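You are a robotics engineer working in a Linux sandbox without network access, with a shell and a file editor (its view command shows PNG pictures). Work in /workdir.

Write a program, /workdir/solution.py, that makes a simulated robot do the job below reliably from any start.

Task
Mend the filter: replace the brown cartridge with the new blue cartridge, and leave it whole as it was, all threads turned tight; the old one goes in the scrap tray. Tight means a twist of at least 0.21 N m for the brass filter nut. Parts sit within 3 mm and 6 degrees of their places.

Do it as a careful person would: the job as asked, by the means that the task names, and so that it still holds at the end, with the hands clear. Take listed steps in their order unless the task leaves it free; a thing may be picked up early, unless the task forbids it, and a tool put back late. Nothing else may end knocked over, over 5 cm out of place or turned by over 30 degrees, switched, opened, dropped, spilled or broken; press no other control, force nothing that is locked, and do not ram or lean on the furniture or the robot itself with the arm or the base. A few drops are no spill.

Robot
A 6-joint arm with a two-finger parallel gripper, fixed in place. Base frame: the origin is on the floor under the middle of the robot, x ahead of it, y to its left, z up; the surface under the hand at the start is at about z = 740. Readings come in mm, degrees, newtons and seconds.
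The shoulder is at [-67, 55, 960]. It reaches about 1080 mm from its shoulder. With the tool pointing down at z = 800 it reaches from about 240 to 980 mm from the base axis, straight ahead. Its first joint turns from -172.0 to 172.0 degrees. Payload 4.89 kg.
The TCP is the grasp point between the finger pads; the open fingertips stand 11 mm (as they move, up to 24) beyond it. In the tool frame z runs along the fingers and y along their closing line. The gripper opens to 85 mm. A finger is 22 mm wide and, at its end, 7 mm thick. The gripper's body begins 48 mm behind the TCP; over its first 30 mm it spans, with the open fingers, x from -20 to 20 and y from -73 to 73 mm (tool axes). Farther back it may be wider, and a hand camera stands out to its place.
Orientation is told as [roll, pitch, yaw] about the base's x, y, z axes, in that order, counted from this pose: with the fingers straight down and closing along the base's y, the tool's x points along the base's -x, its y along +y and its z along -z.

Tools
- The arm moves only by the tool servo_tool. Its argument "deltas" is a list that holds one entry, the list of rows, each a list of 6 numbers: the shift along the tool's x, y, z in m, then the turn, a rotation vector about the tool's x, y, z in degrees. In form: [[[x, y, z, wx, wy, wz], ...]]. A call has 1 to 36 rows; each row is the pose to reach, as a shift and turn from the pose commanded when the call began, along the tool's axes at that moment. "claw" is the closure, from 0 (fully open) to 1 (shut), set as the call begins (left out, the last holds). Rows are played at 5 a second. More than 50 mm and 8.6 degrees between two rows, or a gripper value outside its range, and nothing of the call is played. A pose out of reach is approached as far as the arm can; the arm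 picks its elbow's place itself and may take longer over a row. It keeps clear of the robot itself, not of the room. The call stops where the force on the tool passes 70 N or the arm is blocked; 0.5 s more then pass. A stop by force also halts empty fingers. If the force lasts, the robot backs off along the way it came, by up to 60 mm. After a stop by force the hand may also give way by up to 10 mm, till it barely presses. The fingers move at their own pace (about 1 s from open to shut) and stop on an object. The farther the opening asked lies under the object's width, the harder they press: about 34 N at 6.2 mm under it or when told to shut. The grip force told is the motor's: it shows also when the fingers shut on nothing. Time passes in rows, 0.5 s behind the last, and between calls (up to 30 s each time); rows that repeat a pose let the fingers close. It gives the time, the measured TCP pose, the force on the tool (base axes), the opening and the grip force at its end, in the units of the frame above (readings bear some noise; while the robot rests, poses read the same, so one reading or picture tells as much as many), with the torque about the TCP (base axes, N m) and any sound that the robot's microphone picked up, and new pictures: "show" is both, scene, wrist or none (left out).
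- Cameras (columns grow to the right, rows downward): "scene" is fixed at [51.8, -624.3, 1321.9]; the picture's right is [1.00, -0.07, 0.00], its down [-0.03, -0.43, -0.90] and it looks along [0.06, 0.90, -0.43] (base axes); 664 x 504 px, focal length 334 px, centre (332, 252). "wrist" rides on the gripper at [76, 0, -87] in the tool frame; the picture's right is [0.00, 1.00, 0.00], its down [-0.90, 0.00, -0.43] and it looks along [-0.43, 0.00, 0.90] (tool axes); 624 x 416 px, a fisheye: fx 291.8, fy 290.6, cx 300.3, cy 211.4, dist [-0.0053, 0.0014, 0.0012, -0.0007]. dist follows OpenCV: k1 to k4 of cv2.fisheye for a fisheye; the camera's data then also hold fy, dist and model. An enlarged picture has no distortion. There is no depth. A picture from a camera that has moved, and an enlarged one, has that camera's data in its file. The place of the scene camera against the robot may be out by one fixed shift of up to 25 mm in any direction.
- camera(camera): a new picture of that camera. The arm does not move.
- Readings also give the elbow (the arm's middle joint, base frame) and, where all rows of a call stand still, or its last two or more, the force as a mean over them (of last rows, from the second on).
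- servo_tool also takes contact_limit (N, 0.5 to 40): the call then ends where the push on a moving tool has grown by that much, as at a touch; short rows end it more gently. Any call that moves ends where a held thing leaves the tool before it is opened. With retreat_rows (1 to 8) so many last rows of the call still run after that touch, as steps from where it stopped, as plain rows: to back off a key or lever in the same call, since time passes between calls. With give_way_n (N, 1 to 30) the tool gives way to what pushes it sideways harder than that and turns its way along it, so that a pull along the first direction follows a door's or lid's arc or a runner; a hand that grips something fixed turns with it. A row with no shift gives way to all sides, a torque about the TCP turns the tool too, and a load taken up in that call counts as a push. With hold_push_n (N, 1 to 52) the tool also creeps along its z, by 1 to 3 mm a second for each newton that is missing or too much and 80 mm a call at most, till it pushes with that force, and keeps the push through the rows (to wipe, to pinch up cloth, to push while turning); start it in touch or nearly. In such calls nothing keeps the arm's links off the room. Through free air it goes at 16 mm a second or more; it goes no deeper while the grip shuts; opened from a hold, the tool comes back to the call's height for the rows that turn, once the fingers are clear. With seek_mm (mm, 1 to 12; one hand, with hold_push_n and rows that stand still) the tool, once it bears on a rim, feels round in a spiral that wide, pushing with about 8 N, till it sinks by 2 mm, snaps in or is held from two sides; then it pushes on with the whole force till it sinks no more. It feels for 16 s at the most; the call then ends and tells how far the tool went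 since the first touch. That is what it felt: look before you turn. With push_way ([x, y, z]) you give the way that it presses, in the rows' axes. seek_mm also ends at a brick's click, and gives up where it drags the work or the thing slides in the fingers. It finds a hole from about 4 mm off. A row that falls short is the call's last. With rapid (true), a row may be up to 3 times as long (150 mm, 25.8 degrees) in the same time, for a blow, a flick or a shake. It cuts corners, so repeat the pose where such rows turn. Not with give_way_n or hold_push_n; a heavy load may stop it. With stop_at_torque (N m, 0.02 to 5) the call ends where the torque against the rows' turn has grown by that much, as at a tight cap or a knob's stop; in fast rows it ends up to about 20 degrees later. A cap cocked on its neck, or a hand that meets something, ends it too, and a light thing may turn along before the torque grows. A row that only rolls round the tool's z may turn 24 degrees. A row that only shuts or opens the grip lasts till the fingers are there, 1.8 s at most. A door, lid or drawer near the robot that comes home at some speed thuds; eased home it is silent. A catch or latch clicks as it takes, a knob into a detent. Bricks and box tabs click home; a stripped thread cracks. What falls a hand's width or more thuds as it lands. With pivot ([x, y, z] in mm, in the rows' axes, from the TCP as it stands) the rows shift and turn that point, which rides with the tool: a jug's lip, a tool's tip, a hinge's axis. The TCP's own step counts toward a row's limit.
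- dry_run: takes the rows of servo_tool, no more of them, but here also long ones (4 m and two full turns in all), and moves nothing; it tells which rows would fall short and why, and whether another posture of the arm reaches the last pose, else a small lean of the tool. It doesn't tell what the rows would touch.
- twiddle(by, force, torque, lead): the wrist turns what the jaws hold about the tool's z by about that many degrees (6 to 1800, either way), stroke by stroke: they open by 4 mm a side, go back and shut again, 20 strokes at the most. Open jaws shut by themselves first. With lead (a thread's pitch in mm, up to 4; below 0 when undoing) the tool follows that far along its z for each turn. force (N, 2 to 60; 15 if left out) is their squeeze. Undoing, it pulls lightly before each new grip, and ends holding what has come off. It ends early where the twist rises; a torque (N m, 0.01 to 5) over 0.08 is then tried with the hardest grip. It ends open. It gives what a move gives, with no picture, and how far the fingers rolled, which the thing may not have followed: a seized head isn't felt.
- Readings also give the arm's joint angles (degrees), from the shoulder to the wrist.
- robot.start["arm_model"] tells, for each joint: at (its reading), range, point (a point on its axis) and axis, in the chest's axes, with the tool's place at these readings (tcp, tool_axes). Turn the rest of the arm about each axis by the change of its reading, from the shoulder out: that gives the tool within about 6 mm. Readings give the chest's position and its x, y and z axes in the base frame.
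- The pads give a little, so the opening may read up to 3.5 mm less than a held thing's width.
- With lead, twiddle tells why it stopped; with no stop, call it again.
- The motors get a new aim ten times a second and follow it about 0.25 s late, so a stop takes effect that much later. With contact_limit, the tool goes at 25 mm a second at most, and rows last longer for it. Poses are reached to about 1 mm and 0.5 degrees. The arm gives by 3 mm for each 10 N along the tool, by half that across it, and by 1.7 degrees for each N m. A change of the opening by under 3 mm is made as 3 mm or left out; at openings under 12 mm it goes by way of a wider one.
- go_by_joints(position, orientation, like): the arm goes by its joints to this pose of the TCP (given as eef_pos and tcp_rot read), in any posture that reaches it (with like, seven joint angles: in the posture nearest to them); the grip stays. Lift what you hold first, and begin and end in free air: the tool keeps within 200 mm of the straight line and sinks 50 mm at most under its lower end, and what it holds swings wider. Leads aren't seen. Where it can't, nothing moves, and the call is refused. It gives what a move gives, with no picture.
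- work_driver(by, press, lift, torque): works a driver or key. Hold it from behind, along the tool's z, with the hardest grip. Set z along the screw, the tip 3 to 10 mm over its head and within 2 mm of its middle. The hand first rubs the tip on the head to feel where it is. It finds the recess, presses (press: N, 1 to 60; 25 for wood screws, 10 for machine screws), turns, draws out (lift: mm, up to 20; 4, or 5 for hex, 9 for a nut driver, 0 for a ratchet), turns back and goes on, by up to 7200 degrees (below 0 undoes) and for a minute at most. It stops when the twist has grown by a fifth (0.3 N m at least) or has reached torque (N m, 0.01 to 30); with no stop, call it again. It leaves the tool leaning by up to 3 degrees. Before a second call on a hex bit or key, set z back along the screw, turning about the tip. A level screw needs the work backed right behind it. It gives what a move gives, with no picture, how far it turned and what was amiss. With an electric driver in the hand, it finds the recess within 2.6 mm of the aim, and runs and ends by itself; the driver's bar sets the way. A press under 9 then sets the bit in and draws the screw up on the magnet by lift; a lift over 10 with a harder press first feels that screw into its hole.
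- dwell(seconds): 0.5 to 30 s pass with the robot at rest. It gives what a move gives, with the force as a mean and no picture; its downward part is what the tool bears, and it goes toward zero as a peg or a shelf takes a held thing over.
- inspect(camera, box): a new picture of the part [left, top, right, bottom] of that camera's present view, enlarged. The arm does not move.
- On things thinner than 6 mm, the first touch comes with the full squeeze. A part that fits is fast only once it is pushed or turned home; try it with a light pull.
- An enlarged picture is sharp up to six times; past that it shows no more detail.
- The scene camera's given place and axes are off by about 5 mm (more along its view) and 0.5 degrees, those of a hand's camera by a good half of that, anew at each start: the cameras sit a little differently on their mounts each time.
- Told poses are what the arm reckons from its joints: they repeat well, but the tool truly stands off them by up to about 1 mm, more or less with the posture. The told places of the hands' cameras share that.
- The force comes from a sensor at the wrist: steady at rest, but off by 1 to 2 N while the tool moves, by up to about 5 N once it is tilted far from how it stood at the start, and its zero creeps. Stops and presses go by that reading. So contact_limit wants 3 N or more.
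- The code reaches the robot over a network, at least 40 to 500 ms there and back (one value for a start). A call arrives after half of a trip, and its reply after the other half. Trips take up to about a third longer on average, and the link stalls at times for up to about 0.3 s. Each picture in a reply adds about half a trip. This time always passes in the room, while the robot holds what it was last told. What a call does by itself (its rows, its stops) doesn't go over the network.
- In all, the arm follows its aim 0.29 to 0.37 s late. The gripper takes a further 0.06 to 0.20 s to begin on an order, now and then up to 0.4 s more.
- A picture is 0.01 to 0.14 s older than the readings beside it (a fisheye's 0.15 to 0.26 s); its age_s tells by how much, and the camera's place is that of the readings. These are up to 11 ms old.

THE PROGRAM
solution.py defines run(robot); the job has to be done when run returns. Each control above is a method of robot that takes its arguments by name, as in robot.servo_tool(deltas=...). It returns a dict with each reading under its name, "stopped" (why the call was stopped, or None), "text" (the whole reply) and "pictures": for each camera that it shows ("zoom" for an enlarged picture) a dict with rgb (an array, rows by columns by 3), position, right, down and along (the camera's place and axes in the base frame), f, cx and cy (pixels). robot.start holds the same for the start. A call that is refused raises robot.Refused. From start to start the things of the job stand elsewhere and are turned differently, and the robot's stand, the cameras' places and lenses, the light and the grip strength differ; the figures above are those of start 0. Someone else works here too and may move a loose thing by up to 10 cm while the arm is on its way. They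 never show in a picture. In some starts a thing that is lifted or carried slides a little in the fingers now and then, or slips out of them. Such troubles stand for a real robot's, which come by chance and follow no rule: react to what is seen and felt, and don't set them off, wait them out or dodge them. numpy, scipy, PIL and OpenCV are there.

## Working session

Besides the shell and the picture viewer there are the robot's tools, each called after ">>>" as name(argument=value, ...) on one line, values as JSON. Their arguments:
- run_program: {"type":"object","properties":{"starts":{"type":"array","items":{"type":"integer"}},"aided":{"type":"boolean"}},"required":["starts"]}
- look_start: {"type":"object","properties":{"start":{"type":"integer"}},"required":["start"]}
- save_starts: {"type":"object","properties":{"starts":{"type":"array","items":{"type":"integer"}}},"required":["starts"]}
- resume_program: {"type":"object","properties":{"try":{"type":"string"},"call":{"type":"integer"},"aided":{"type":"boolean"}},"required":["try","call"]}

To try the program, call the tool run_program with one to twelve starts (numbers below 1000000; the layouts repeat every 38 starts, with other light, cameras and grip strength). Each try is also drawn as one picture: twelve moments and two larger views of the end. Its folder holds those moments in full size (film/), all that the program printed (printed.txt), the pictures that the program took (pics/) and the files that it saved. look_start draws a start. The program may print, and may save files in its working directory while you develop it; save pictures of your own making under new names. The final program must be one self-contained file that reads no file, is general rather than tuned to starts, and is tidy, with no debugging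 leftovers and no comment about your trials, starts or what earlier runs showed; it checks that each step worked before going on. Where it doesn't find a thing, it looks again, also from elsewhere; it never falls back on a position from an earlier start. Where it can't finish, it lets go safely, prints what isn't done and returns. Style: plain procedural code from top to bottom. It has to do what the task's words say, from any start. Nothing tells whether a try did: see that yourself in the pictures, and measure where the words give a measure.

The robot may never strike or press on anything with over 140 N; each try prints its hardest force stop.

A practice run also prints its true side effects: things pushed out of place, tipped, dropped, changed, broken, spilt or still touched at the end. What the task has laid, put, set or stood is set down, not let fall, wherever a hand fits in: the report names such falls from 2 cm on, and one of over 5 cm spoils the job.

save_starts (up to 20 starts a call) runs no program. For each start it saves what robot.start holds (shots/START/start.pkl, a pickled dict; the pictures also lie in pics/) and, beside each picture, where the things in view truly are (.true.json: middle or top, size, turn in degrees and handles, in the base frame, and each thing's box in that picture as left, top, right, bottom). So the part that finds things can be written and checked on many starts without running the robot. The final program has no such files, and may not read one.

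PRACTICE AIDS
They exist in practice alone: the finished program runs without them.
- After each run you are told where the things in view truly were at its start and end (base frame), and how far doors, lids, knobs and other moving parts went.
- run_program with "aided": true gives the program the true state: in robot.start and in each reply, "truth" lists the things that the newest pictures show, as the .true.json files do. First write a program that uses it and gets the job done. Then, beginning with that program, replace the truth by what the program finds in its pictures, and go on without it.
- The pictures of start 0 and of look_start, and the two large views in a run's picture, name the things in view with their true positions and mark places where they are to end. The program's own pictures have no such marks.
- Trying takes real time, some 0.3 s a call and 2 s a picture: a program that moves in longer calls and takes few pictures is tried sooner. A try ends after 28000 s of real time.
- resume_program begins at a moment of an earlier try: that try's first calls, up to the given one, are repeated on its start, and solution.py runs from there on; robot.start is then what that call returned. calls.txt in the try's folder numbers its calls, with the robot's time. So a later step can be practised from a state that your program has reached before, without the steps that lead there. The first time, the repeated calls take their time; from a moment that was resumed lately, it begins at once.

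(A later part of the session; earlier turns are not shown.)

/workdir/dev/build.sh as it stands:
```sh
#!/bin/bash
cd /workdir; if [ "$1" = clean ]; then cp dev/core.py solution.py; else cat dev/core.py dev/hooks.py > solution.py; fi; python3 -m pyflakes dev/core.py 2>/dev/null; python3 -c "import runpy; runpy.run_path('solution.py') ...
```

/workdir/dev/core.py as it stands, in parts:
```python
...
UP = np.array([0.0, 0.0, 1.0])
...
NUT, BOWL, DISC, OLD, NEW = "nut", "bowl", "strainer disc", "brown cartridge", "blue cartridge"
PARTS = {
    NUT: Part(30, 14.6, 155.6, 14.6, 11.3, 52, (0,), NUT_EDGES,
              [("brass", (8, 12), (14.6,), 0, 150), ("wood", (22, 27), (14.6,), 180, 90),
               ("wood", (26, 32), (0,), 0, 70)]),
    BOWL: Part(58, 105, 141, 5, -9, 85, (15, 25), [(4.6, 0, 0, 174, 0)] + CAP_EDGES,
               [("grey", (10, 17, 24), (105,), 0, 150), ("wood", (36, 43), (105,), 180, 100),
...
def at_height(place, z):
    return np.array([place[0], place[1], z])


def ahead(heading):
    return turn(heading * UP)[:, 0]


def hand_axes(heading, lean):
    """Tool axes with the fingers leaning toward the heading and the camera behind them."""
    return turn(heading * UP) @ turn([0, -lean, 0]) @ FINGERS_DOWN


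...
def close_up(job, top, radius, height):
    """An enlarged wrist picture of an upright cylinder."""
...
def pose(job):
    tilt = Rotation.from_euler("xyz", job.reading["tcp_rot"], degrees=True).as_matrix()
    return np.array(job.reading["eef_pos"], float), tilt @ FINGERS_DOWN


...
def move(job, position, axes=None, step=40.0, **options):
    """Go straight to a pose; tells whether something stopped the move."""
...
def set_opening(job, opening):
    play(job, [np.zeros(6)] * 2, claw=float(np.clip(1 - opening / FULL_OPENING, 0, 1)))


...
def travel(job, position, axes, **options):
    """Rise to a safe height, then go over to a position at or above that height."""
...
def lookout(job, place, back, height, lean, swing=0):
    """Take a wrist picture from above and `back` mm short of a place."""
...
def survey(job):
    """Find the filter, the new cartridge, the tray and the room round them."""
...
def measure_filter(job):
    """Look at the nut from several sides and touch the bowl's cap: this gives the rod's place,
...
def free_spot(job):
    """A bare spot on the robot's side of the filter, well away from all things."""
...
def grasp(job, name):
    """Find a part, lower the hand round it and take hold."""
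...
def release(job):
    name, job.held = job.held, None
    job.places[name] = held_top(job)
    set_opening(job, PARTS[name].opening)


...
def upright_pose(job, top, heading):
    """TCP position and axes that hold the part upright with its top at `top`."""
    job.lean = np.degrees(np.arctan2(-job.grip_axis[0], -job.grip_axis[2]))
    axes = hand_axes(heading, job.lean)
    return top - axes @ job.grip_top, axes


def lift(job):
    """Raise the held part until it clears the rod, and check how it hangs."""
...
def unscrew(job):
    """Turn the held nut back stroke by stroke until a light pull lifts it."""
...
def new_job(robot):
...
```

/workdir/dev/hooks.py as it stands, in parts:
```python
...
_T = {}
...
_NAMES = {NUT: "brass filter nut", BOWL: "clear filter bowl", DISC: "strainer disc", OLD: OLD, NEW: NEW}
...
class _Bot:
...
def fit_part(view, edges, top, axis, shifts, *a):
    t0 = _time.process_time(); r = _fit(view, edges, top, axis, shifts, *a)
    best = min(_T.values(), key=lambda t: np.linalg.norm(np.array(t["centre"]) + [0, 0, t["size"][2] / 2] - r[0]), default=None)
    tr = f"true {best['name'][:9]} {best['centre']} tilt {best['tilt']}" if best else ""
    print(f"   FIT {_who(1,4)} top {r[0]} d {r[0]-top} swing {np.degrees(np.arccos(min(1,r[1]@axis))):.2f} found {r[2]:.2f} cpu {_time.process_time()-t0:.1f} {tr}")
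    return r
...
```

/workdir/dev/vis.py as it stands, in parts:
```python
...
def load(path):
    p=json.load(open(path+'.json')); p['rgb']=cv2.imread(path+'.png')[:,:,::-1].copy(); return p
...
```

```bash
cd /workdir && ls runs/012_start21/ runs/012_start21/pics | head -30; python3 - <<'E'
import json,glob
f=sorted(glob.glob('shots/1/pics/*wrist*.true.json'))[0]
d=json.load(open(f)); print(json.dumps(d)[:1500])
E
python3 -c "
import pickle;d=pickle.load(open('/workdir/shots/1/start.pkl','rb'));print(d['arm_model'])"; cat dev/cat.py; grep -n "pic " runs/011_start1/printed.txt | awk '{print NR, $1, $3}' | tr '\n' ';' | cut -c1-3000
```

```text
runs/012_start21/:
calls.txt
film
film.png
pics
printed.txt
solution.py

runs/012_start21/pics:
000_scene.json
000_scene.png
000_wrist.json
000_wrist.png
002_wrist.json
002_wrist.png
005_wrist.json
005_wrist.png
007_zoom.json
007_zoom.png
010_zoom.json
010_zoom.png
012_zoom.json
012_zoom.png
015_zoom.json
015_zoom.png
017_zoom.json
017_zoom.png
030_zoom.json
030_zoom.png
097_zoom.json
{"time_s": 0.0, "things": [{"name": "blue cartridge", "centre": [653.0, -146.0, 777.0], "size": [42.0, 42.0, 75.0], "yaw": 44.0, "tilt": 0, "foot_top_z": [740.0, 815.0], "box": [224, 179, 260, 224]}, {"name": "strainer disc", "centre": [735.0, 0.0, 867.0], "size": [44.0, 44.0, 16.0], "yaw": -90.0, "tilt": 0, "foot_top_z": [859.0, 875.0], "box": [328, 265, 356, 276]}, {"name": "clear filter bowl", "centre": [735.0, 0.0, 828.0], "size": [58.0, 57.0, 105.0], "yaw": -90.0, "tilt": 0, "foot_top_z": [776.0, 881.0], "box": [319, 230, 369, 303]}, {"name": "brass filter nut", "centre": [735.0, 0.0, 888.0], "size": [32.0, 30.0, 15.0], "yaw": -90.0, "tilt": 0, "foot_top_z": [881.0, 896.0], "box": [334, 280, 360, 304]}, {"name": "brown cartridge", "centre": [735.0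, 0.0, 822.0], "size": [42.0, 42.0, 75.0], "yaw": -90.0, "tilt": 0, "foot_top_z": [784.0, 859.0], "box": [326, 237, 358, 275]}, {"name": "scrap", "top": [735.0, -350.0, 744.0], "size": [144.0, 114.0], "yaw": -90.0}]}
{'at': [-22.11, -0.83, 0.0, 98.49, 97.66, 90.01, -22.2], 'range': [[-170.0, 170.0], [-95.0, 112.0], [0.0, 0.0], [2.0, 164.0], [-66.0, 273.0], [-170.0, 170.0], [-175.0, 175.0]], 'point': [[60.0, 0.0, 0.0], [112.0, 127.8, 0.0], [112.0, 127.8, 0.0], [56.9, 8.8, 425.0], [416.8, -137.4, 372.7], [464.6, -19.8, 372.7], [557.3, -57.4, 272.7]], 'axis': [[0.0, 0.0, 1.0], [0.3764, 0.9264, 0.0], [0.0, 0.0, 0.0], [0.3764, 0.9264, 0.0], [-0.3764, -0.9264, 0.0], [-0.9264, 0.3764, 0.0], [0.0, -0.0002, -1.0]], 'slides': [False, False, False, False, False, False, False], 'tcp': [557.3, -57.5, 130.7], 'tool_axes': [[-1.0, -0.0016, 0.0], [-0.0016, 1.0, -0.0002], [0.0, -0.0002, -1.0]]}
import sys, cv2, numpy as np
# usage: cat.py out cols height files...
out, cols, H = sys.argv[1], int(sys.argv[2]), int(sys.argv[3])
ims=[cv2.imread(f) for f in sys.argv[4:]]
ims=[cv2.resize(i,(int(i.shape[1]*H/i.shape[0]),H),interpolation=cv2.INTER_AREA) for i in ims]
for i,f in zip(ims,sys.argv[4:]): cv2.putText(i,f.split('/')[-1][:-4],(3,14),0,0.5,(0,255,0),1)
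rows=[np.hstack(ims[i:i+cols]) for i in range(0,len(ims),cols)]
W=max(r.shape[1] for r in rows)
cv2.imwrite(out,np.vstack([np.pad(r,((0,0),(0,W-r.shape[1]),(0,0))) for r in rows]))
1 4:#2 look<lookout<find_filter;2 9:#4 close_up<measure_filter<measure_filter;3 12:#6 close_up<measure_filter<measure_filter;4 15:#8 close_up<measure_filter<measure_filter;5 18:#10 close_up<measure_filter<measure_filter;6 21:#12 close_up<measure_filter<measure_filter;7 31:#21 close_up<see_standing<hover_over;8 84:#73 close_up<see_held<lift;9 87:#75 look<park<bring;10 90:#77 close_up<see_held<stand_down;11 97:#83 close_up<see_standing<stand_down;12 103:#88 close_up<see_standing<hover_over;13 110:#94 close_up<see_held<lift;14 113:#96 look<park<bring;15 117:#98 close_up<see_held<stand_down;16 124:#104 close_up<see_standing<stand_down;17 130:#109 close_up<see_standing<hover_over;18 136:#114 close_up<see_held<lift;19 139:#116 look<park<bring;20 144:#118 close_up<see_held<stand_down;21 151:#124 close_up<see_standing<stand_down;22 157:#129 close_up<see_standing<hover_over;23 163:#134 close_up<see_held<lift;24 166:#136 look<lookout<find_tray;25 168:#138 close_up<see_held<stand_down;26 175:#144 close_up<see_standing<stand_down;27 180:#147 look<lookout<locate;28 188:#151 close_up<see_standing<hover_over;29 195:#157 close_up<see_standing<grasp;30 199:#160 close_up<see_held<lift;31 202:#162 close_up<see_held<thread_on;32 209:#168 close_up<see_standing<thread_on;33 214:#171 look<lookout<locate;34 221:#175 close_up<see_standing<hover_over;35 227:#180 close_up<see_standing<grasp;36 231:#183 close_up<see_held<lift;37 234:#185 close_up<see_held<thread_on;38 243:#193 close_up<see_standing<thread_on;39 248:#196 look<lookout<locate;40 254:#200 close_up<see_standing<hover_over;41 258:#203 close_up<see_standing<grasp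;42 262:#206 close_up<see_held<lift;43 265:#208 close_up<see_held<thread_on;44 275:#217 close_up<see_standing<thread_on;45 280:#220 look<lookout<locate;46 285:#224 close_up<see_standing<hover_over;47 291:#229 close_up<see_standing<grasp;48 298:#234 look<lookout<locate;49 303:#238 close_up<see_standing<hover_over;50 307:#241 close_up<see_standing<grasp;51 311:#244 close_up<see_held<lift;52 314:#246 close_up<see_held<thread_on;53 322:#253 close_up<see_standing<thread_on;54 325:#256 close_up<see_standing<hover_over;55 370:#300 close_up<see_standing<screw_on;
```

```bash
cd /workdir && ls runs/011_start1/pics/*_zoom.png | sed 's/.*\///' | tr '\n' ' '; P=runs/011_start1/pics; Z=($(ls $P/*_zoom.png)); python3 dev/cat.py /tmp/a.png 4 340 ${Z[6]} ${Z[8]} ${Z[10]} ${Z[12]} ${Z[14]} ${Z[16]} ${Z[18]} ${Z[20]} ${Z[21]} ${Z[22]} ${Z[23]} ${Z[25]}
```

```text
004_zoom.png 007_zoom.png 009_zoom.png 012_zoom.png 014_zoom.png 026_zoom.png 093_zoom.png 098_zoom.png 105_zoom.png 111_zoom.png 118_zoom.png 122_zoom.png 129_zoom.png 135_zoom.png 141_zoom.png 145_zoom.png 152_zoom.png 157_zoom.png 163_zoom.png 168_zoom.png 175_zoom.png 182_zoom.png 189_zoom.png 192_zoom.png 194_zoom.png 201_zoom.png 209_zoom.png 214_zoom.png 217_zoom.png 219_zoom.png 228_zoom.png 236_zoom.png 239_zoom.png 242_zoom.png 244_zoom.png 254_zoom.png 261_zoom.png 267_zoom.png 276_zoom.png 280_zoom.png 283_zoom.png 285_zoom.png 292_zoom.png 295_zoom.png 343_zoom.png 
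```

View /tmp/a.png

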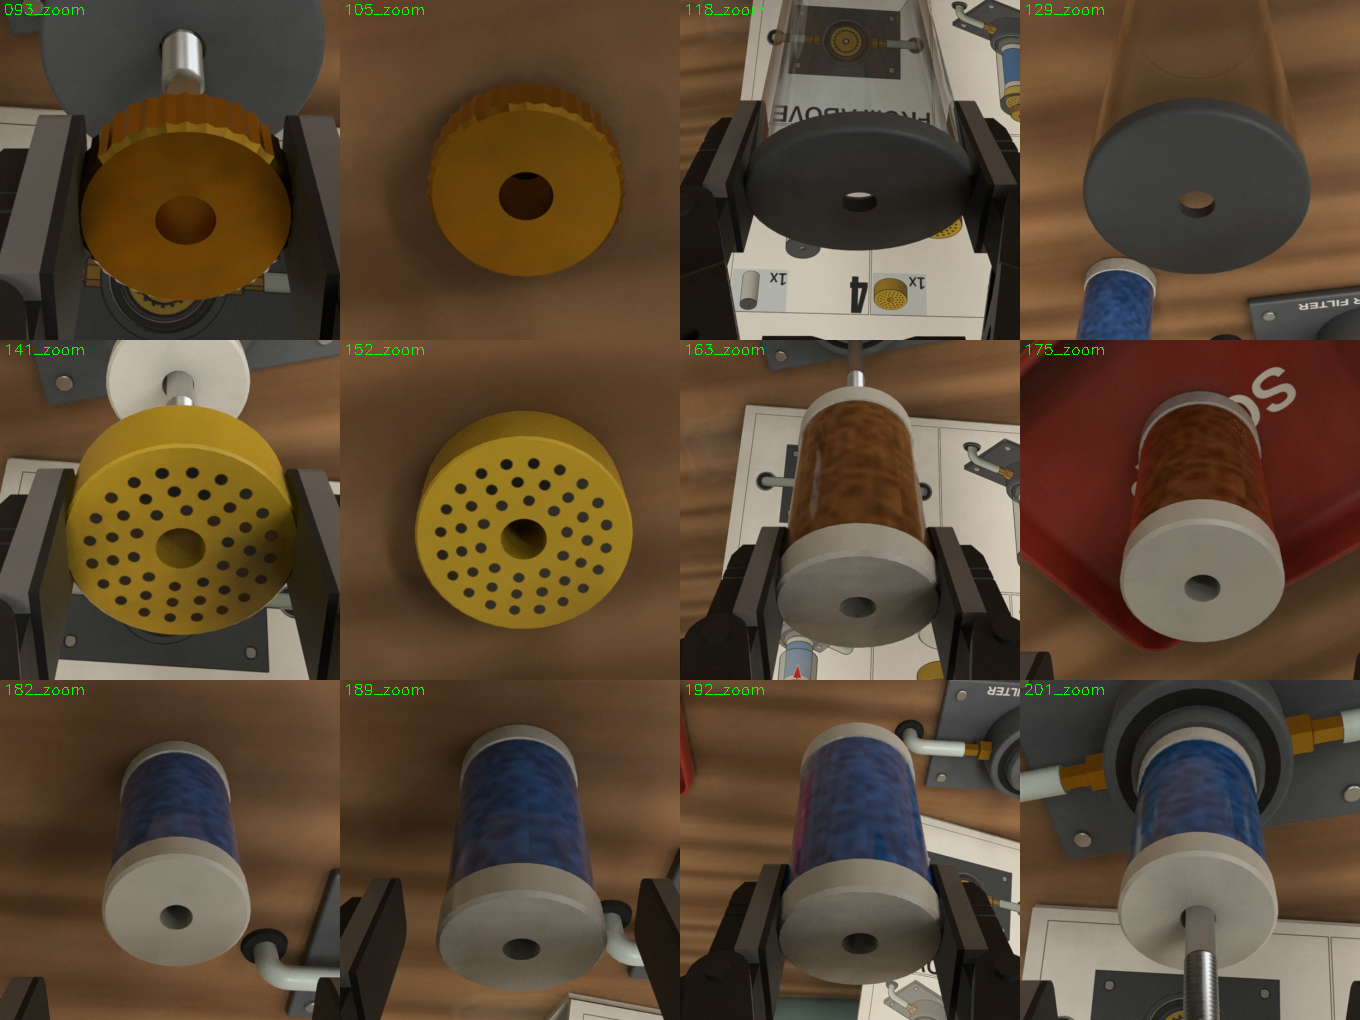

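```bash
cd /workdir && python3 - <<'E'
import re
s=open('dev/hooks.py').read()
s=s.replace('_T = {}\n','''_T = {}
import builtins as _b
_LOG = []
def _log(*a):
    line = " ".join(str(x) for x in a); _LOG.append(line)
    with open("log.txt", "a") as f: f.write(line + "\\n")
def print(*a):
    _log(*a)
    if not str(a[0]).startswith(("#", "  ", "Done")): _b.print(*a)
''',1)
s=s.replace("tilt {best['tilt']}","tilt {best['tilt']} yaw {best['yaw']}")
open('dev/hooks.py','w').write(s)
E
cat > dev/collect.py <<'E'

import pickle as _pk
def _snap(job, name, tag):
    t = _T[_NAMES[name]]
    c = np.array(t["centre"])
    out = []
    def keep(kind, v): out.append({"kind": kind, "pic": {k: v[k] for k in v if k in ("rgb","position","right","down","along","f","fy","cx","cy","dist","model")}, "truth": dict(_T[_NAMES[name]]), "all": {k: dict(x) for k, x in _T.items()}, "mount": job.mount, "table": job.table, "rod": job.rod, "name": name, "pose": pose(job)})
    keep("look330", lookout(job, c, 70, 330, 15))
    c = np.array(_T[_NAMES[name]]["centre"])
    if c[2] > 700:
        keep("look230", lookout(job, c, 30, 230, 15))
        c = np.array(_T[_NAMES[name]]["centre"])
        r = np.hypot(PARTS[name].width, PARTS[name].height) / 2
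        keep("zoom230", close_up(job, c + r * 0.6 * UP, r + 15, r * 1.2))
        keep("look200v", lookout(job, c, -10, 200, 0))
        keep("zoom200v", close_up(job, c + r * 0.6 * UP, r + 15, r * 1.2))
    _pk.dump(out, open(f"fall_{tag}.pkl", "wb"))
    _b.print(name, _T[_NAMES[name]]["centre"], "tilt", _T[_NAMES[name]]["tilt"])
    return c

def run(robot):
    robot = _Bot(robot)
    job = new_job(robot)
    rng = np.random.default_rng(int(abs(robot.start["eef_pos"][0] * 10 + robot.start["eef_pos"][1] * 100)))
    survey(job); measure_filter(job)
    for k, name in enumerate((NUT, BOWL, DISC, OLD, NEW)):
        try:
            if name == NEW:
                lookout(job, job.places[NEW], 70, 330, 15)
                job.places[NEW] = np.array(_T[NEW]["centre"]) + 37.5 * UP
            grasp(job, name)
            if name == NUT: unscrew(job)
            lift(job)
            spot = free_spot(job)
            if name == OLD and rng.random() < 0.5: spot = job.tray + np.r_[rng.uniform(-60, 60, 2), 0]
            if name == NEW and rng.random() < 0.6: spot = job.rod + ahead(job.heading + rng.uniform(90, 270)) * 55
            travel(job, *upright_pose(job, spot, job.heading))
            lean = rng.uniform(50, 85) if name in (NUT, DISC) else rng.uniform(25, 50)
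            move(job, at_height(spot, job.table + (130 if name in (NUT, DISC) else 210)), hand_axes(job.heading + rng.uniform(-40, 40), lean))
            release(job)
        except Mishap as m:
            _b.print("real slip", m)
        job.held = None
        set_opening(job, 85)
        move(job, at_height(pose(job)[0], job.table + 250), hand_axes(job.heading, 15))
        lookout(job, pose(job)[0], 70, 380, 15)
        c = _snap(job, name, k)
        job.places[name] = at_height(c, job.table + PARTS[name].height)
E
cat dev/core.py dev/hooks.py dev/collect.py > solution.py; python3 -c "import runpy; runpy.run_path('solution.py')"
```

```text
(no output)
```

>>> run_program(starts=[2,3,5,6,9,10,12,13,14,15], aided=true)

```text
start 2: the program crashed; ended at 349 s after 195 calls; force stops 0; side effects: wf spent was dropped, not set down; picture: runs/013_start2/film.png
truly, at the start (base frame, mm): blue cartridge middle [694.0, 412.0, 777.0], turned -142.0 degrees; strainer disc middle [626.0, 626.0, 867.0], turned -45.0 degrees; clear filter bowl middle [626.0, 626.0, 828.0], turned -45.0 degrees; brass filter nut middle [626.0, 626.0, 888.0], turned -45.0 degrees; brown cartridge middle [626.0, 626.0, 822.0], turned -45.0 degrees; scrap top [873.0, 378.0, 744.0], turned -45.0 degrees
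truly, at the end (base frame, mm): blue cartridge middle [694.0, 412.0, 777.0], turned -142.0 degrees; strainer disc middle [498.0, 546.0, 748.0], turned 7.0 degrees; clear filter bowl middle [645.0, 448.0, 769.0], turned 109.0 degrees; brass filter nut middle [489.0, 665.0, 755.0], turned 85.0 degrees; brown cartridge middle [882.0, 357.0, 764.0], turned -8.0 degrees; scrap top [876.0, 382.0, 744.0], turned -43.0 degrees; scrap tray middle [876.0, 382.0, 752.0], turned -43.0 degrees
nut [489.0, 665.0, 755.0] tilt 90
bowl [645.0, 448.0, 769.0] tilt 90
strainer disc [498.0, 546.0, 748.0] tilt 0
brown cartridge [882.0, 357.0, 764.0] tilt 90
Traceback (most recent call last):
  File "solution.py", line 1024, in run
    grasp(job, name)
    ~~~~~^^^^^^^^^^^
  File "solution.py", line 635, in grasp
    locate(job, name)
    ~~~~~~^^^^^^^^^^^
  File "solution.py", line 617, in locate
    raise Stuck(f"the {name} was not found standing")
<run_path>.Stuck: the blue cartridge was not found standing

start 3: the program ran to its end; ended at 309 s after 193 calls; force stops 0; side effects: wf spent on the floor; wf spent was dropped, not set down; wf nut was dropped, not set down; wf resin was dropped, not set down; picture: runs/013_start3/film.png
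truly, at the start (base frame, mm): blue cartridge middle [721.0, 378.0, 777.0], turned -92.0 degrees; strainer disc middle [626.0, 555.0, 867.0], turned -45.0 degrees; clear filter bowl middle [626.0, 555.0, 828.0], turned -45.0 degrees; brass filter nut middle [626.0, 555.0, 888.0], turned -45.0 degrees; brown cartridge middle [626.0, 555.0, 822.0], turned -45.0 degrees; scrap top [873.0, 308.0, 744.0], turned -45.0 degrees
truly, at the end (base frame, mm): blue cartridge middle [963.0, 645.0, 761.0], turned 42.0 degrees; strainer disc middle [417.0, 582.0, 748.0], turned -98.0 degrees; clear filter bowl middle [272.0, 361.0, 769.0], turned -144.0 degrees; brass filter nut middle [607.0, 712.0, 747.0], turned 31.0 degrees; scrap top [873.0, 308.0, 744.0], turned -45.0 degrees; leaflet middle [694.0, 790.0, 873.0], turned -37.0 degrees; scrap tray middle [873.0, 308.0, 752.0], turned -45.0 degrees
nut [607.0, 712.0, 747.0] tilt 180
bowl [272.0, 361.0, 769.0] tilt 90
strainer disc [417.0, 582.0, 748.0] tilt 180
brown cartridge [635.0, 417.0, 761.0] tilt 90
blue cartridge [963.0, 645.0, 761.0] tilt 90

start 5: the program ran to its end; ended at 322 s after 189 calls; force stops 0; side effects: wf spent was dropped, not set down; wf nut was dropped, not set down; wf resin was dropped, not set down; picture: runs/013_start5/film.png
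truly, at the start (base frame, mm): blue cartridge middle [656.0, 26.0, 777.0], turned 43.0 degrees; strainer disc middle [835.0, 100.0, 867.0], turned -90.0 degrees; clear filter bowl middle [835.0, 100.0, 828.0], turned -90.0 degrees; brass filter nut middle [835.0, 100.0, 888.0], turned -90.0 degrees; brown cartridge middle [835.0, 100.0, 822.0], turned -90.0 degrees; scrap top [835.0, -250.0, 744.0], turned -90.0 degrees
truly, at the end (base frame, mm): blue cartridge middle [808.0, -138.0, 760.0], turned -59.0 degrees; strainer disc middle [665.0, -149.0, 748.0], turned -85.0 degrees; clear filter bowl middle [898.0, -142.0, 769.0], turned 79.0 degrees; brass filter nut middle [708.0, 294.0, 755.0], turned 94.0 degrees; brown cartridge middle [648.0, -38.0, 761.0], turned -130.0 degrees; scrap top [835.0, -251.0, 744.0], turned -90.0 degrees; scrap tray middle [835.0, -251.0, 752.0], turned -90.0 degrees; leaflet middle [1057.0, 123.0, 873.0], turned -102.0 degrees
nut [708.0, 294.0, 755.0] tilt 90
bowl [897.0, -147.0, 769.0] tilt 90
strainer disc [665.0, -149.0, 748.0] tilt 180
brown cartridge [713.0, 35.0, 761.0] tilt 90
blue cartridge [808.0, -138.0, 760.0] tilt 90

start 6: the program ran to its end; ended at 396 s after 205 calls; force stops 0; side effects: wf spent was dropped, not set down; picture: runs/013_start6/film.png
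truly, at the start (base frame, mm): blue cartridge middle [907.0, -68.0, 777.0], turned 154.0 degrees; strainer disc middle [885.0, 100.0, 867.0], turned -90.0 degrees; clear filter bowl middle [885.0, 100.0, 828.0], turned -90.0 degrees; brass filter nut middle [885.0, 100.0, 888.0], turned -90.0 degrees; brown cartridge middle [885.0, 100.0, 822.0], turned -90.0 degrees; scrap top [738.0, -160.0, 744.0], turned 64.0 degrees
truly, at the end (base frame, mm): blue cartridge middle [632.0, 196.0, 761.0], turned -179.0 degrees; strainer disc middle [734.0, 103.0, 748.0], turned -63.0 degrees; clear filter bowl middle [803.0, -42.0, 769.0], turned -118.0 degrees; brass filter nut middle [792.0, 226.0, 747.0], turned -155.0 degrees; brown cartridge middle [731.0, -149.0, 765.0], turned -119.0 degrees; scrap top [744.0, -161.0, 744.0], turned 63.0 degrees; scrap tray middle [744.0, -161.0, 752.0], turned 63.0 degrees; leaflet middle [1078.0, 179.0, 873.0], turned -82.0 degrees
nut [792.0, 226.0, 747.0] tilt 0
bowl [803.0, -42.0, 769.0] tilt 90
strainer disc [734.0, 103.0, 748.0] tilt 0
brown cartridge [731.0, -149.0, 765.0] tilt 90
blue cartridge [632.0, 196.0, 761.0] tilt 90

start 9: the program ran to its end; ended at 343 s after 193 calls; force stops 0; side effects: wf spent was dropped, not set down; wf resin was dropped, not set down; wf nut was dropped, not set down; picture: runs/013_start9/film.png
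truly, at the start (base frame, mm): blue cartridge middle [766.0, 577.0, 777.0], turned 45.0 degrees; strainer disc middle [555.0, 696.0, 867.0], turned -45.0 degrees; clear filter bowl middle [555.0, 696.0, 828.0], turned -45.0 degrees; brass filter nut middle [555.0, 696.0, 888.0], turned -45.0 degrees; brown cartridge middle [555.0, 696.0, 822.0], turned -45.0 degrees; scrap top [697.0, 424.0, 744.0], turned -65.0 degrees
truly, at the end (base frame, mm): blue cartridge middle [327.0, 966.0, 761.0], turned -20.0 degrees; strainer disc middle [507.0, 384.0, 748.0], turned -65.0 degrees; clear filter bowl middle [506.0, 565.0, 769.0], turned -17.0 degrees; brass filter nut middle [359.0, 640.0, 755.0], turned -34.0 degrees; brown cartridge middle [243.0, 948.0, 761.0], turned 3.0 degrees; scrap top [697.0, 424.0, 744.0], turned -65.0 degrees; leaflet middle [687.0, 940.0, 873.0], turned -31.0 degrees
nut [359.0, 640.0, 755.0] tilt 90
bowl [506.0, 565.0, 769.0] tilt 90
strainer disc [507.0, 384.0, 748.0] tilt 180
brown cartridge [243.0, 948.0, 761.0] tilt 90
blue cartridge [327.0, 966.0, 761.0] tilt 90

start 10: the program ran to its end; ended at 301 s after 197 calls; force stops 0; side effects: wf spent was dropped, not set down; wf bowl was dropped, not set down; wf resin was dropped, not set down; wf nut was dropped, not set down; picture: runs/013_start10/film.png
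truly, at the start (base frame, mm): blue cartridge middle [648.0, -9.0, 777.0], turned 170.0 degrees; strainer disc middle [785.0, 150.0, 867.0], turned -90.0 degrees; clear filter bowl middle [785.0, 150.0, 828.0], turned -90.0 degrees; brass filter nut middle [785.0, 150.0, 888.0], turned -90.0 degrees; brown cartridge middle [785.0, 150.0, 822.0], turned -90.0 degrees; scrap top [785.0, -200.0, 744.0], turned -90.0 degrees
truly, at the end (base frame, mm): blue cartridge middle [626.0, -81.0, 761.0], turned 106.0 degrees; strainer disc middle [462.0, 299.0, 748.0], turned -82.0 degrees; clear filter bowl middle [592.0, 161.0, 792.0], turned -57.0 degrees; brass filter nut middle [669.0, 297.0, 747.0], turned 95.0 degrees; brown cartridge middle [589.0, 73.0, 761.0], turned -72.0 degrees; scrap top [785.0, -200.0, 744.0], turned -90.0 degrees; scrap tray middle [785.0, -200.0, 752.0], turned -90.0 degrees
nut [669.0, 297.0, 747.0] tilt 0
bowl [592.0, 161.0, 792.0] tilt 0
strainer disc [462.0, 299.0, 748.0] tilt 180
brown cartridge [589.0, 73.0, 761.0] tilt 90
blue cartridge [626.0, -81.0, 761.0] tilt 90

start 12: the program ran to its end; ended at 327 s after 192 calls; force stops 0; side effects: wf spent was dropped, not set down; picture: runs/013_start12/film.png
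truly, at the start (base frame, mm): blue cartridge middle [581.0, 462.0, 777.0], turned 167.0 degrees; strainer disc middle [555.0, 626.0, 867.0], turned -45.0 degrees; clear filter bowl middle [555.0, 626.0, 828.0], turned -45.0 degrees; brass filter nut middle [555.0, 626.0, 888.0], turned -45.0 degrees; brown cartridge middle [555.0, 626.0, 822.0], turned -45.0 degrees; scrap top [803.0, 378.0, 744.0], turned -45.0 degrees
truly, at the end (base frame, mm): blue cartridge middle [545.0, 216.0, 761.0], turned 26.0 degrees; strainer disc middle [359.0, 821.0, 748.0], turned -114.0 degrees; clear filter bowl middle [438.0, 456.0, 792.0], turned -55.0 degrees; brass filter nut middle [421.0, 618.0, 747.0], turned -150.0 degrees; brown cartridge middle [954.0, 452.0, 761.0], turned 153.0 degrees; scrap top [803.0, 379.0, 744.0], turned -45.0 degrees; scrap tray middle [803.0, 379.0, 752.0], turned -45.0 degrees
nut [421.0, 618.0, 747.0] tilt 0
bowl [438.0, 456.0, 792.0] tilt 0
strainer disc [359.0, 821.0, 748.0] tilt 0
brown cartridge [954.0, 452.0, 761.0] tilt 90
blue cartridge [545.0, 216.0, 761.0] tilt 90

start 13: the program crashed; ended at 243 s after 138 calls; force stops 0; side effects: none; picture: runs/013_start13/film.png
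truly, at the start (base frame, mm): blue cartridge middle [559.0, 407.0, 777.0], turned 11.0 degrees; strainer disc middle [555.0, 626.0, 867.0], turned -45.0 degrees; clear filter bowl middle [555.0, 626.0, 828.0], turned -45.0 degrees; brass filter nut middle [555.0, 626.0, 888.0], turned -45.0 degrees; brown cartridge middle [555.0, 626.0, 822.0], turned -45.0 degrees; scrap top [803.0, 378.0, 744.0], turned -45.0 degrees
truly, at the end (base frame, mm): blue cartridge middle [559.0, 407.0, 777.0], turned 11.0 degrees; strainer disc middle [555.0, 626.0, 867.0], turned -45.0 degrees; clear filter bowl middle [555.0, 625.0, 828.0], turned -35.0 degrees; brass filter nut middle [383.0, 705.0, 755.0], turned 50.0 degrees; brown cartridge middle [555.0, 626.0, 822.0], turned -45.0 degrees; scrap top [803.0, 378.0, 744.0], turned -45.0 degrees; leaflet middle [713.0, 769.0, 873.0], turned -44.0 degrees
nut [383.0, 705.0, 755.0] tilt 90
real slip the bowl slipped out of the fingers
bowl [555.0, 625.0, 828.0] tilt 0
Traceback (most recent call last):
  File "solution.py", line 1024, in run
    grasp(job, name)
    ~~~~~^^^^^^^^^^^
  File "solution.py", line 635, in grasp
    locate(job, name)
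    ~~~~~~^^^^^^^^^^^
  File "solution.py", line 617, in locate
    raise Stuck(f"the {name} was not found standing")
<run_path>.Stuck: the strainer disc was not found standing

start 14: the program crashed; ended at 206 s after 125 calls; force stops 0; side effects: none; picture: runs/013_start14/film.png
truly, at the start (base frame, mm): blue cartridge middle [404.0, 583.0, 777.0], turned 153.0 degrees; strainer disc middle [555.0, 696.0, 867.0], turned -45.0 degrees; clear filter bowl middle [555.0, 696.0, 828.0], turned -45.0 degrees; brass filter nut middle [555.0, 696.0, 888.0], turned -45.0 degrees; brown cartridge middle [555.0, 696.0, 822.0], turned -45.0 degrees; scrap top [803.0, 449.0, 744.0], turned -45.0 degrees
truly, at the end (base frame, mm): blue cartridge middle [404.0, 583.0, 777.0], turned 153.0 degrees; strainer disc middle [555.0, 696.0, 867.0], turned -45.0 degrees; clear filter bowl middle [555.0, 697.0, 828.0], turned -45.0 degrees; brass filter nut middle [555.0, 696.0, 896.0], turned -124.0 degrees; brown cartridge middle [555.0, 696.0, 822.0], turned -45.0 degrees; scrap top [803.0, 449.0, 744.0], turned -45.0 degrees
real slip the nut slipped out of the fingers
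nut [555.0, 696.0, 896.0] tilt 0
real slip the bowl sticks on the rod
bowl [555.0, 697.0, 828.0] tilt 0
Traceback (most recent call last):
  File "solution.py", line 1024, in run
    grasp(job, name)
    ~~~~~^^^^^^^^^^^
  File "solution.py", line 635, in grasp
    locate(job, name)
    ~~~~~~^^^^^^^^^^^
  File "solution.py", line 617, in locate
    raise Stuck(f"the {name} was not found standing")
<run_path>.Stuck: the strainer disc was not found standing

start 15: the program crashed; ended at 322 s after 197 calls; force stops 0; side effects: wf spent was dropped, not set down; picture: runs/013_start15/film.png
truly, at the start (base frame, mm): blue cartridge middle [671.0, 566.0, 777.0], turned 3.0 degrees; clear filter bowl middle [555.0, 696.0, 828.0], turned -45.0 degrees; brown cartridge middle [555.0, 696.0, 822.0], turned -45.0 degrees; scrap top [803.0, 449.0, 744.0], turned -45.0 degrees
truly, at the end (base frame, mm): blue cartridge middle [671.0, 566.0, 777.0], turned 3.0 degrees; strainer disc middle [340.0, 501.0, 748.0], turned -22.0 degrees; clear filter bowl middle [525.0, 560.0, 792.0], turned -46.0 degrees; brass filter nut middle [418.0, 695.0, 747.0], turned 169.0 degrees; brown cartridge middle [904.0, 522.0, 761.0], turned -24.0 degrees; scrap top [803.0, 449.0, 744.0], turned -45.0 degrees; scrap tray middle [803.0, 449.0, 752.0], turned -45.0 degrees; leaflet middle [656.0, 853.0, 873.0], turned -42.0 degrees
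nut [418.0, 695.0, 747.0] tilt 0
bowl [525.0, 560.0, 792.0] tilt 0
strainer disc [340.0, 501.0, 748.0] tilt 180
brown cartridge [904.0, 522.0, 761.0] tilt 90
Traceback (most recent call last):
  File "solution.py", line 1024, in run
    grasp(job, name)
    ~~~~~^^^^^^^^^^^
  File "solution.py", line 635, in grasp
    locate(job, name)
    ~~~~~~^^^^^^^^^^^
  File "solution.py", line 617, in locate
    raise Stuck(f"the {name} was not found standing")
<run_path>.Stuck: the blue cartridge was not found standing
```

```bash
cd /workdir && mkdir -p falls && for d in runs/013_start*; do s=${d##*start}; for f in $(find $d -name 'fall_*.pkl'); do cp $f falls/s${s}_$(basename $f); done; done; ls falls | wc -l; cat > dev/showfalls.py <<'E'
import sys,pickle,glob,cv2,numpy as np
kind=sys.argv[1]; pats=sys.argv[3:]; H=int(sys.argv[2]); ims=[]
for p in pats:
  for f in sorted(glob.glob(f'falls/{p}.pkl')):
    for r in pickle.load(open(f,'rb')):
        if r['kind']==kind and r['truth']['tilt']>5:
            im=r['pic']['rgb'][...,::-1].copy(); im=cv2.resize(im,(int(im.shape[1]*H/im.shape[0]),H),interpolation=cv2.INTER_AREA)
            cv2.putText(im,f"{f[6:-4]} t{r['truth']['tilt']}",(3,14),0,0.45,(0,255,0),1); ims.append(im)
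cols=max(1,1400//ims[0].shape[1])
rows=[np.hstack(ims[i:i+cols]) for i in range(0,len(ims),cols)]
W=max(r.shape[1] for r in rows)
cv2.imwrite('/tmp/a.png',np.vstack([np.pad(r,((0,0),(0,W-r.shape[1]),(0,0))) for r in rows]))
E
python3 dev/showfalls.py zoom230 230 '*_0' '*_2' '*_1' '*_3' '*_4'
```

```text
42
```

View /tmp/a.png

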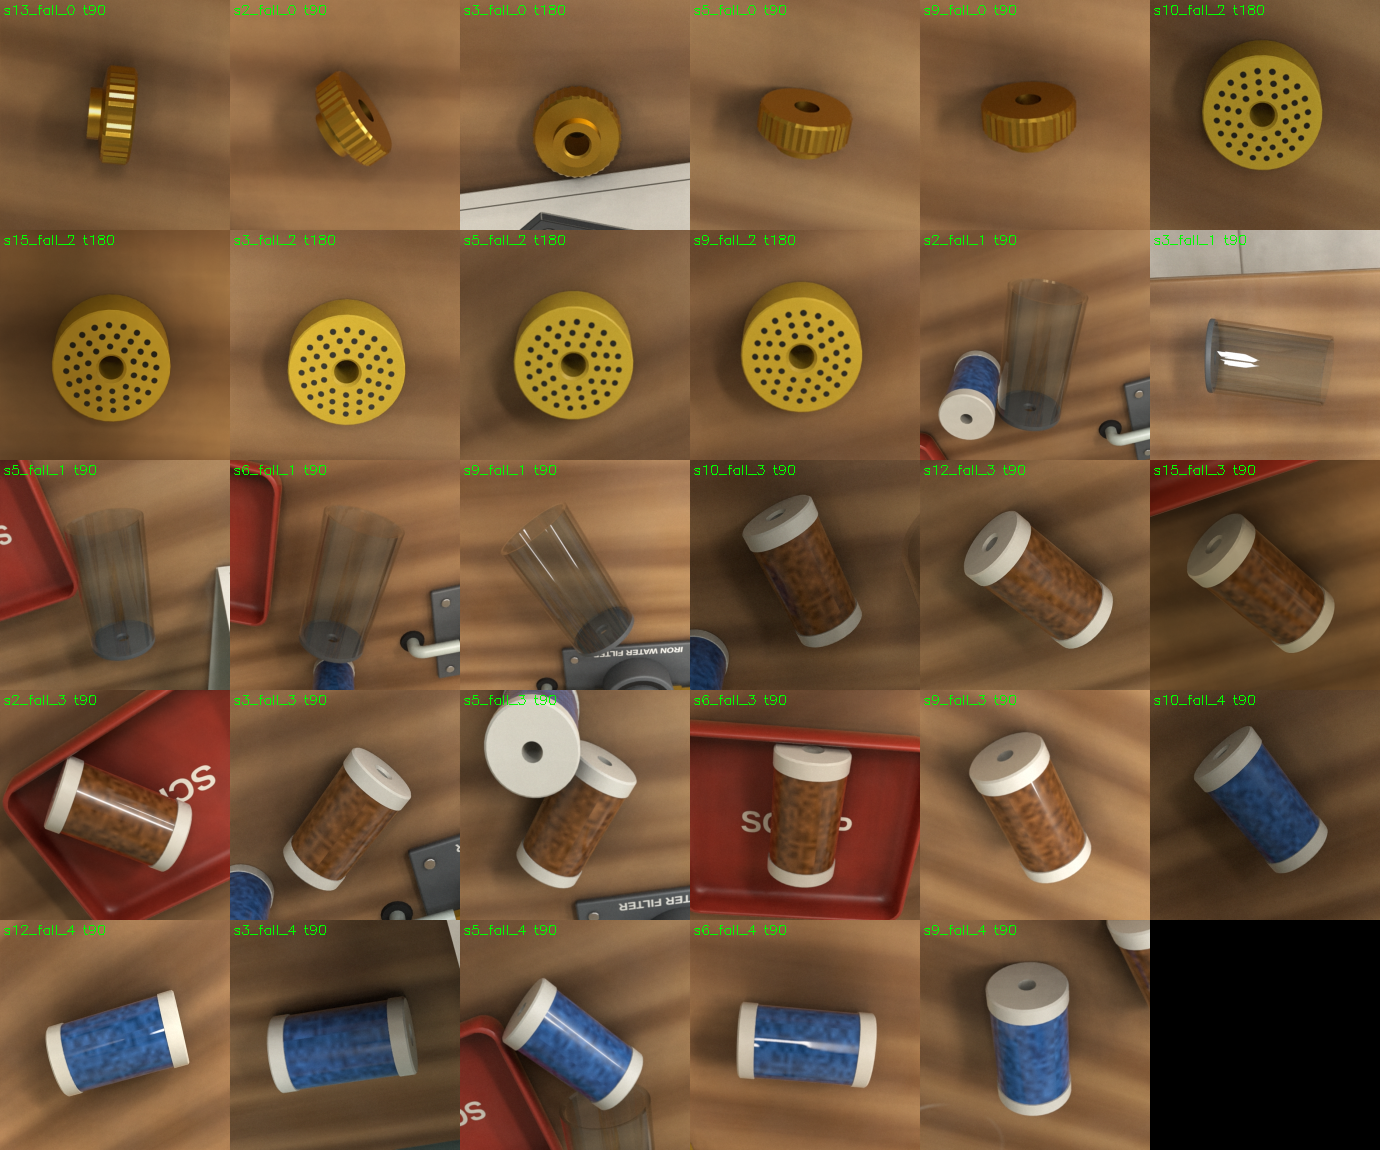

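```bash
cd /workdir && python3 - <<'E'
import pickle,glob,numpy as np,cv2
for f in sorted(glob.glob('falls/*_[134].pkl')):
    R=pickle.load(open(f,'rb'))
    if R[0]['truth']['tilt']>5: print(f[6:-4],[ (r['truth']['centre'][:2]) for r in R[::2]],R[-1]['truth']['yaw'])
ims=[]
for n in ['s10_fall_2','s3_fall_2','s2_fall_2','s6_fall_2','s3_fall_0','s13_fall_0','s6_fall_0','s12_fall_3']:
    r=[r for r in pickle.load(open(f'falls/{n}.pkl','rb')) if r['kind']=='zoom200v'][0]
    im=r['pic']['rgb'][112:512,112:512,::-1].copy(); im=cv2.resize(im,(340,340)); cv2.putText(im,f"{n} t{r['truth']['tilt']}",(3,14),0,0.45,(0,255,0),1); ims.append(im)
cv2.imwrite('/tmp/a.png',np.vstack([np.hstack(ims[:4]),np.hstack(ims[4:])]))
E
```

```text
s10_fall_3 [[589.0, 73.0], [589.0, 73.0], [589.0, 73.0]] -72.0
s10_fall_4 [[626.0, -81.0], [626.0, -81.0], [626.0, -81.0]] 106.0
s12_fall_3 [[954.0, 452.0], [954.0, 452.0], [954.0, 452.0]] 153.0
s12_fall_4 [[545.0, 216.0], [545.0, 216.0], [545.0, 216.0]] 26.0
s15_fall_3 [[904.0, 522.0], [904.0, 522.0], [904.0, 522.0]] -24.0
s2_fall_1 [[645.0, 448.0], [645.0, 448.0], [645.0, 448.0]] 109.0
s2_fall_3 [[882.0, 357.0], [882.0, 357.0], [882.0, 357.0]] -8.0
s3_fall_1 [[272.0, 361.0], [272.0, 361.0], [272.0, 361.0]] -144.0
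s3_fall_3 [[635.0, 417.0], [635.0, 417.0], [635.0, 417.0]] -100.0
s3_fall_4 [[963.0, 645.0], [963.0, 645.0], [963.0, 645.0]] 42.0
s5_fall_1 [[897.0, -147.0], [897.0, -147.0], [897.0, -147.0]] 80.0
s5_fall_3 [[713.0, 35.0], [713.0, 35.0], [713.0, 35.0]] 54.0
s5_fall_4 [[808.0, -138.0], [808.0, -138.0], [808.0, -138.0]] -59.0
s6_fall_1 [[803.0, -42.0], [803.0, -42.0], [803.0, -42.0]] -118.0
s6_fall_3 [[731.0, -149.0], [731.0, -149.0], [731.0, -149.0]] -119.0
s6_fall_4 [[632.0, 196.0], [632.0, 196.0], [632.0, 196.0]] -179.0
s9_fall_1 [[506.0, 565.0], [506.0, 565.0], [506.0, 565.0]] -17.0
s9_fall_3 [[243.0, 948.0], [243.0, 948.0], [243.0, 948.0]] 3.0
s9_fall_4 [[327.0, 966.0], [327.0, 966.0], [327.0, 966.0]] -20.0
```

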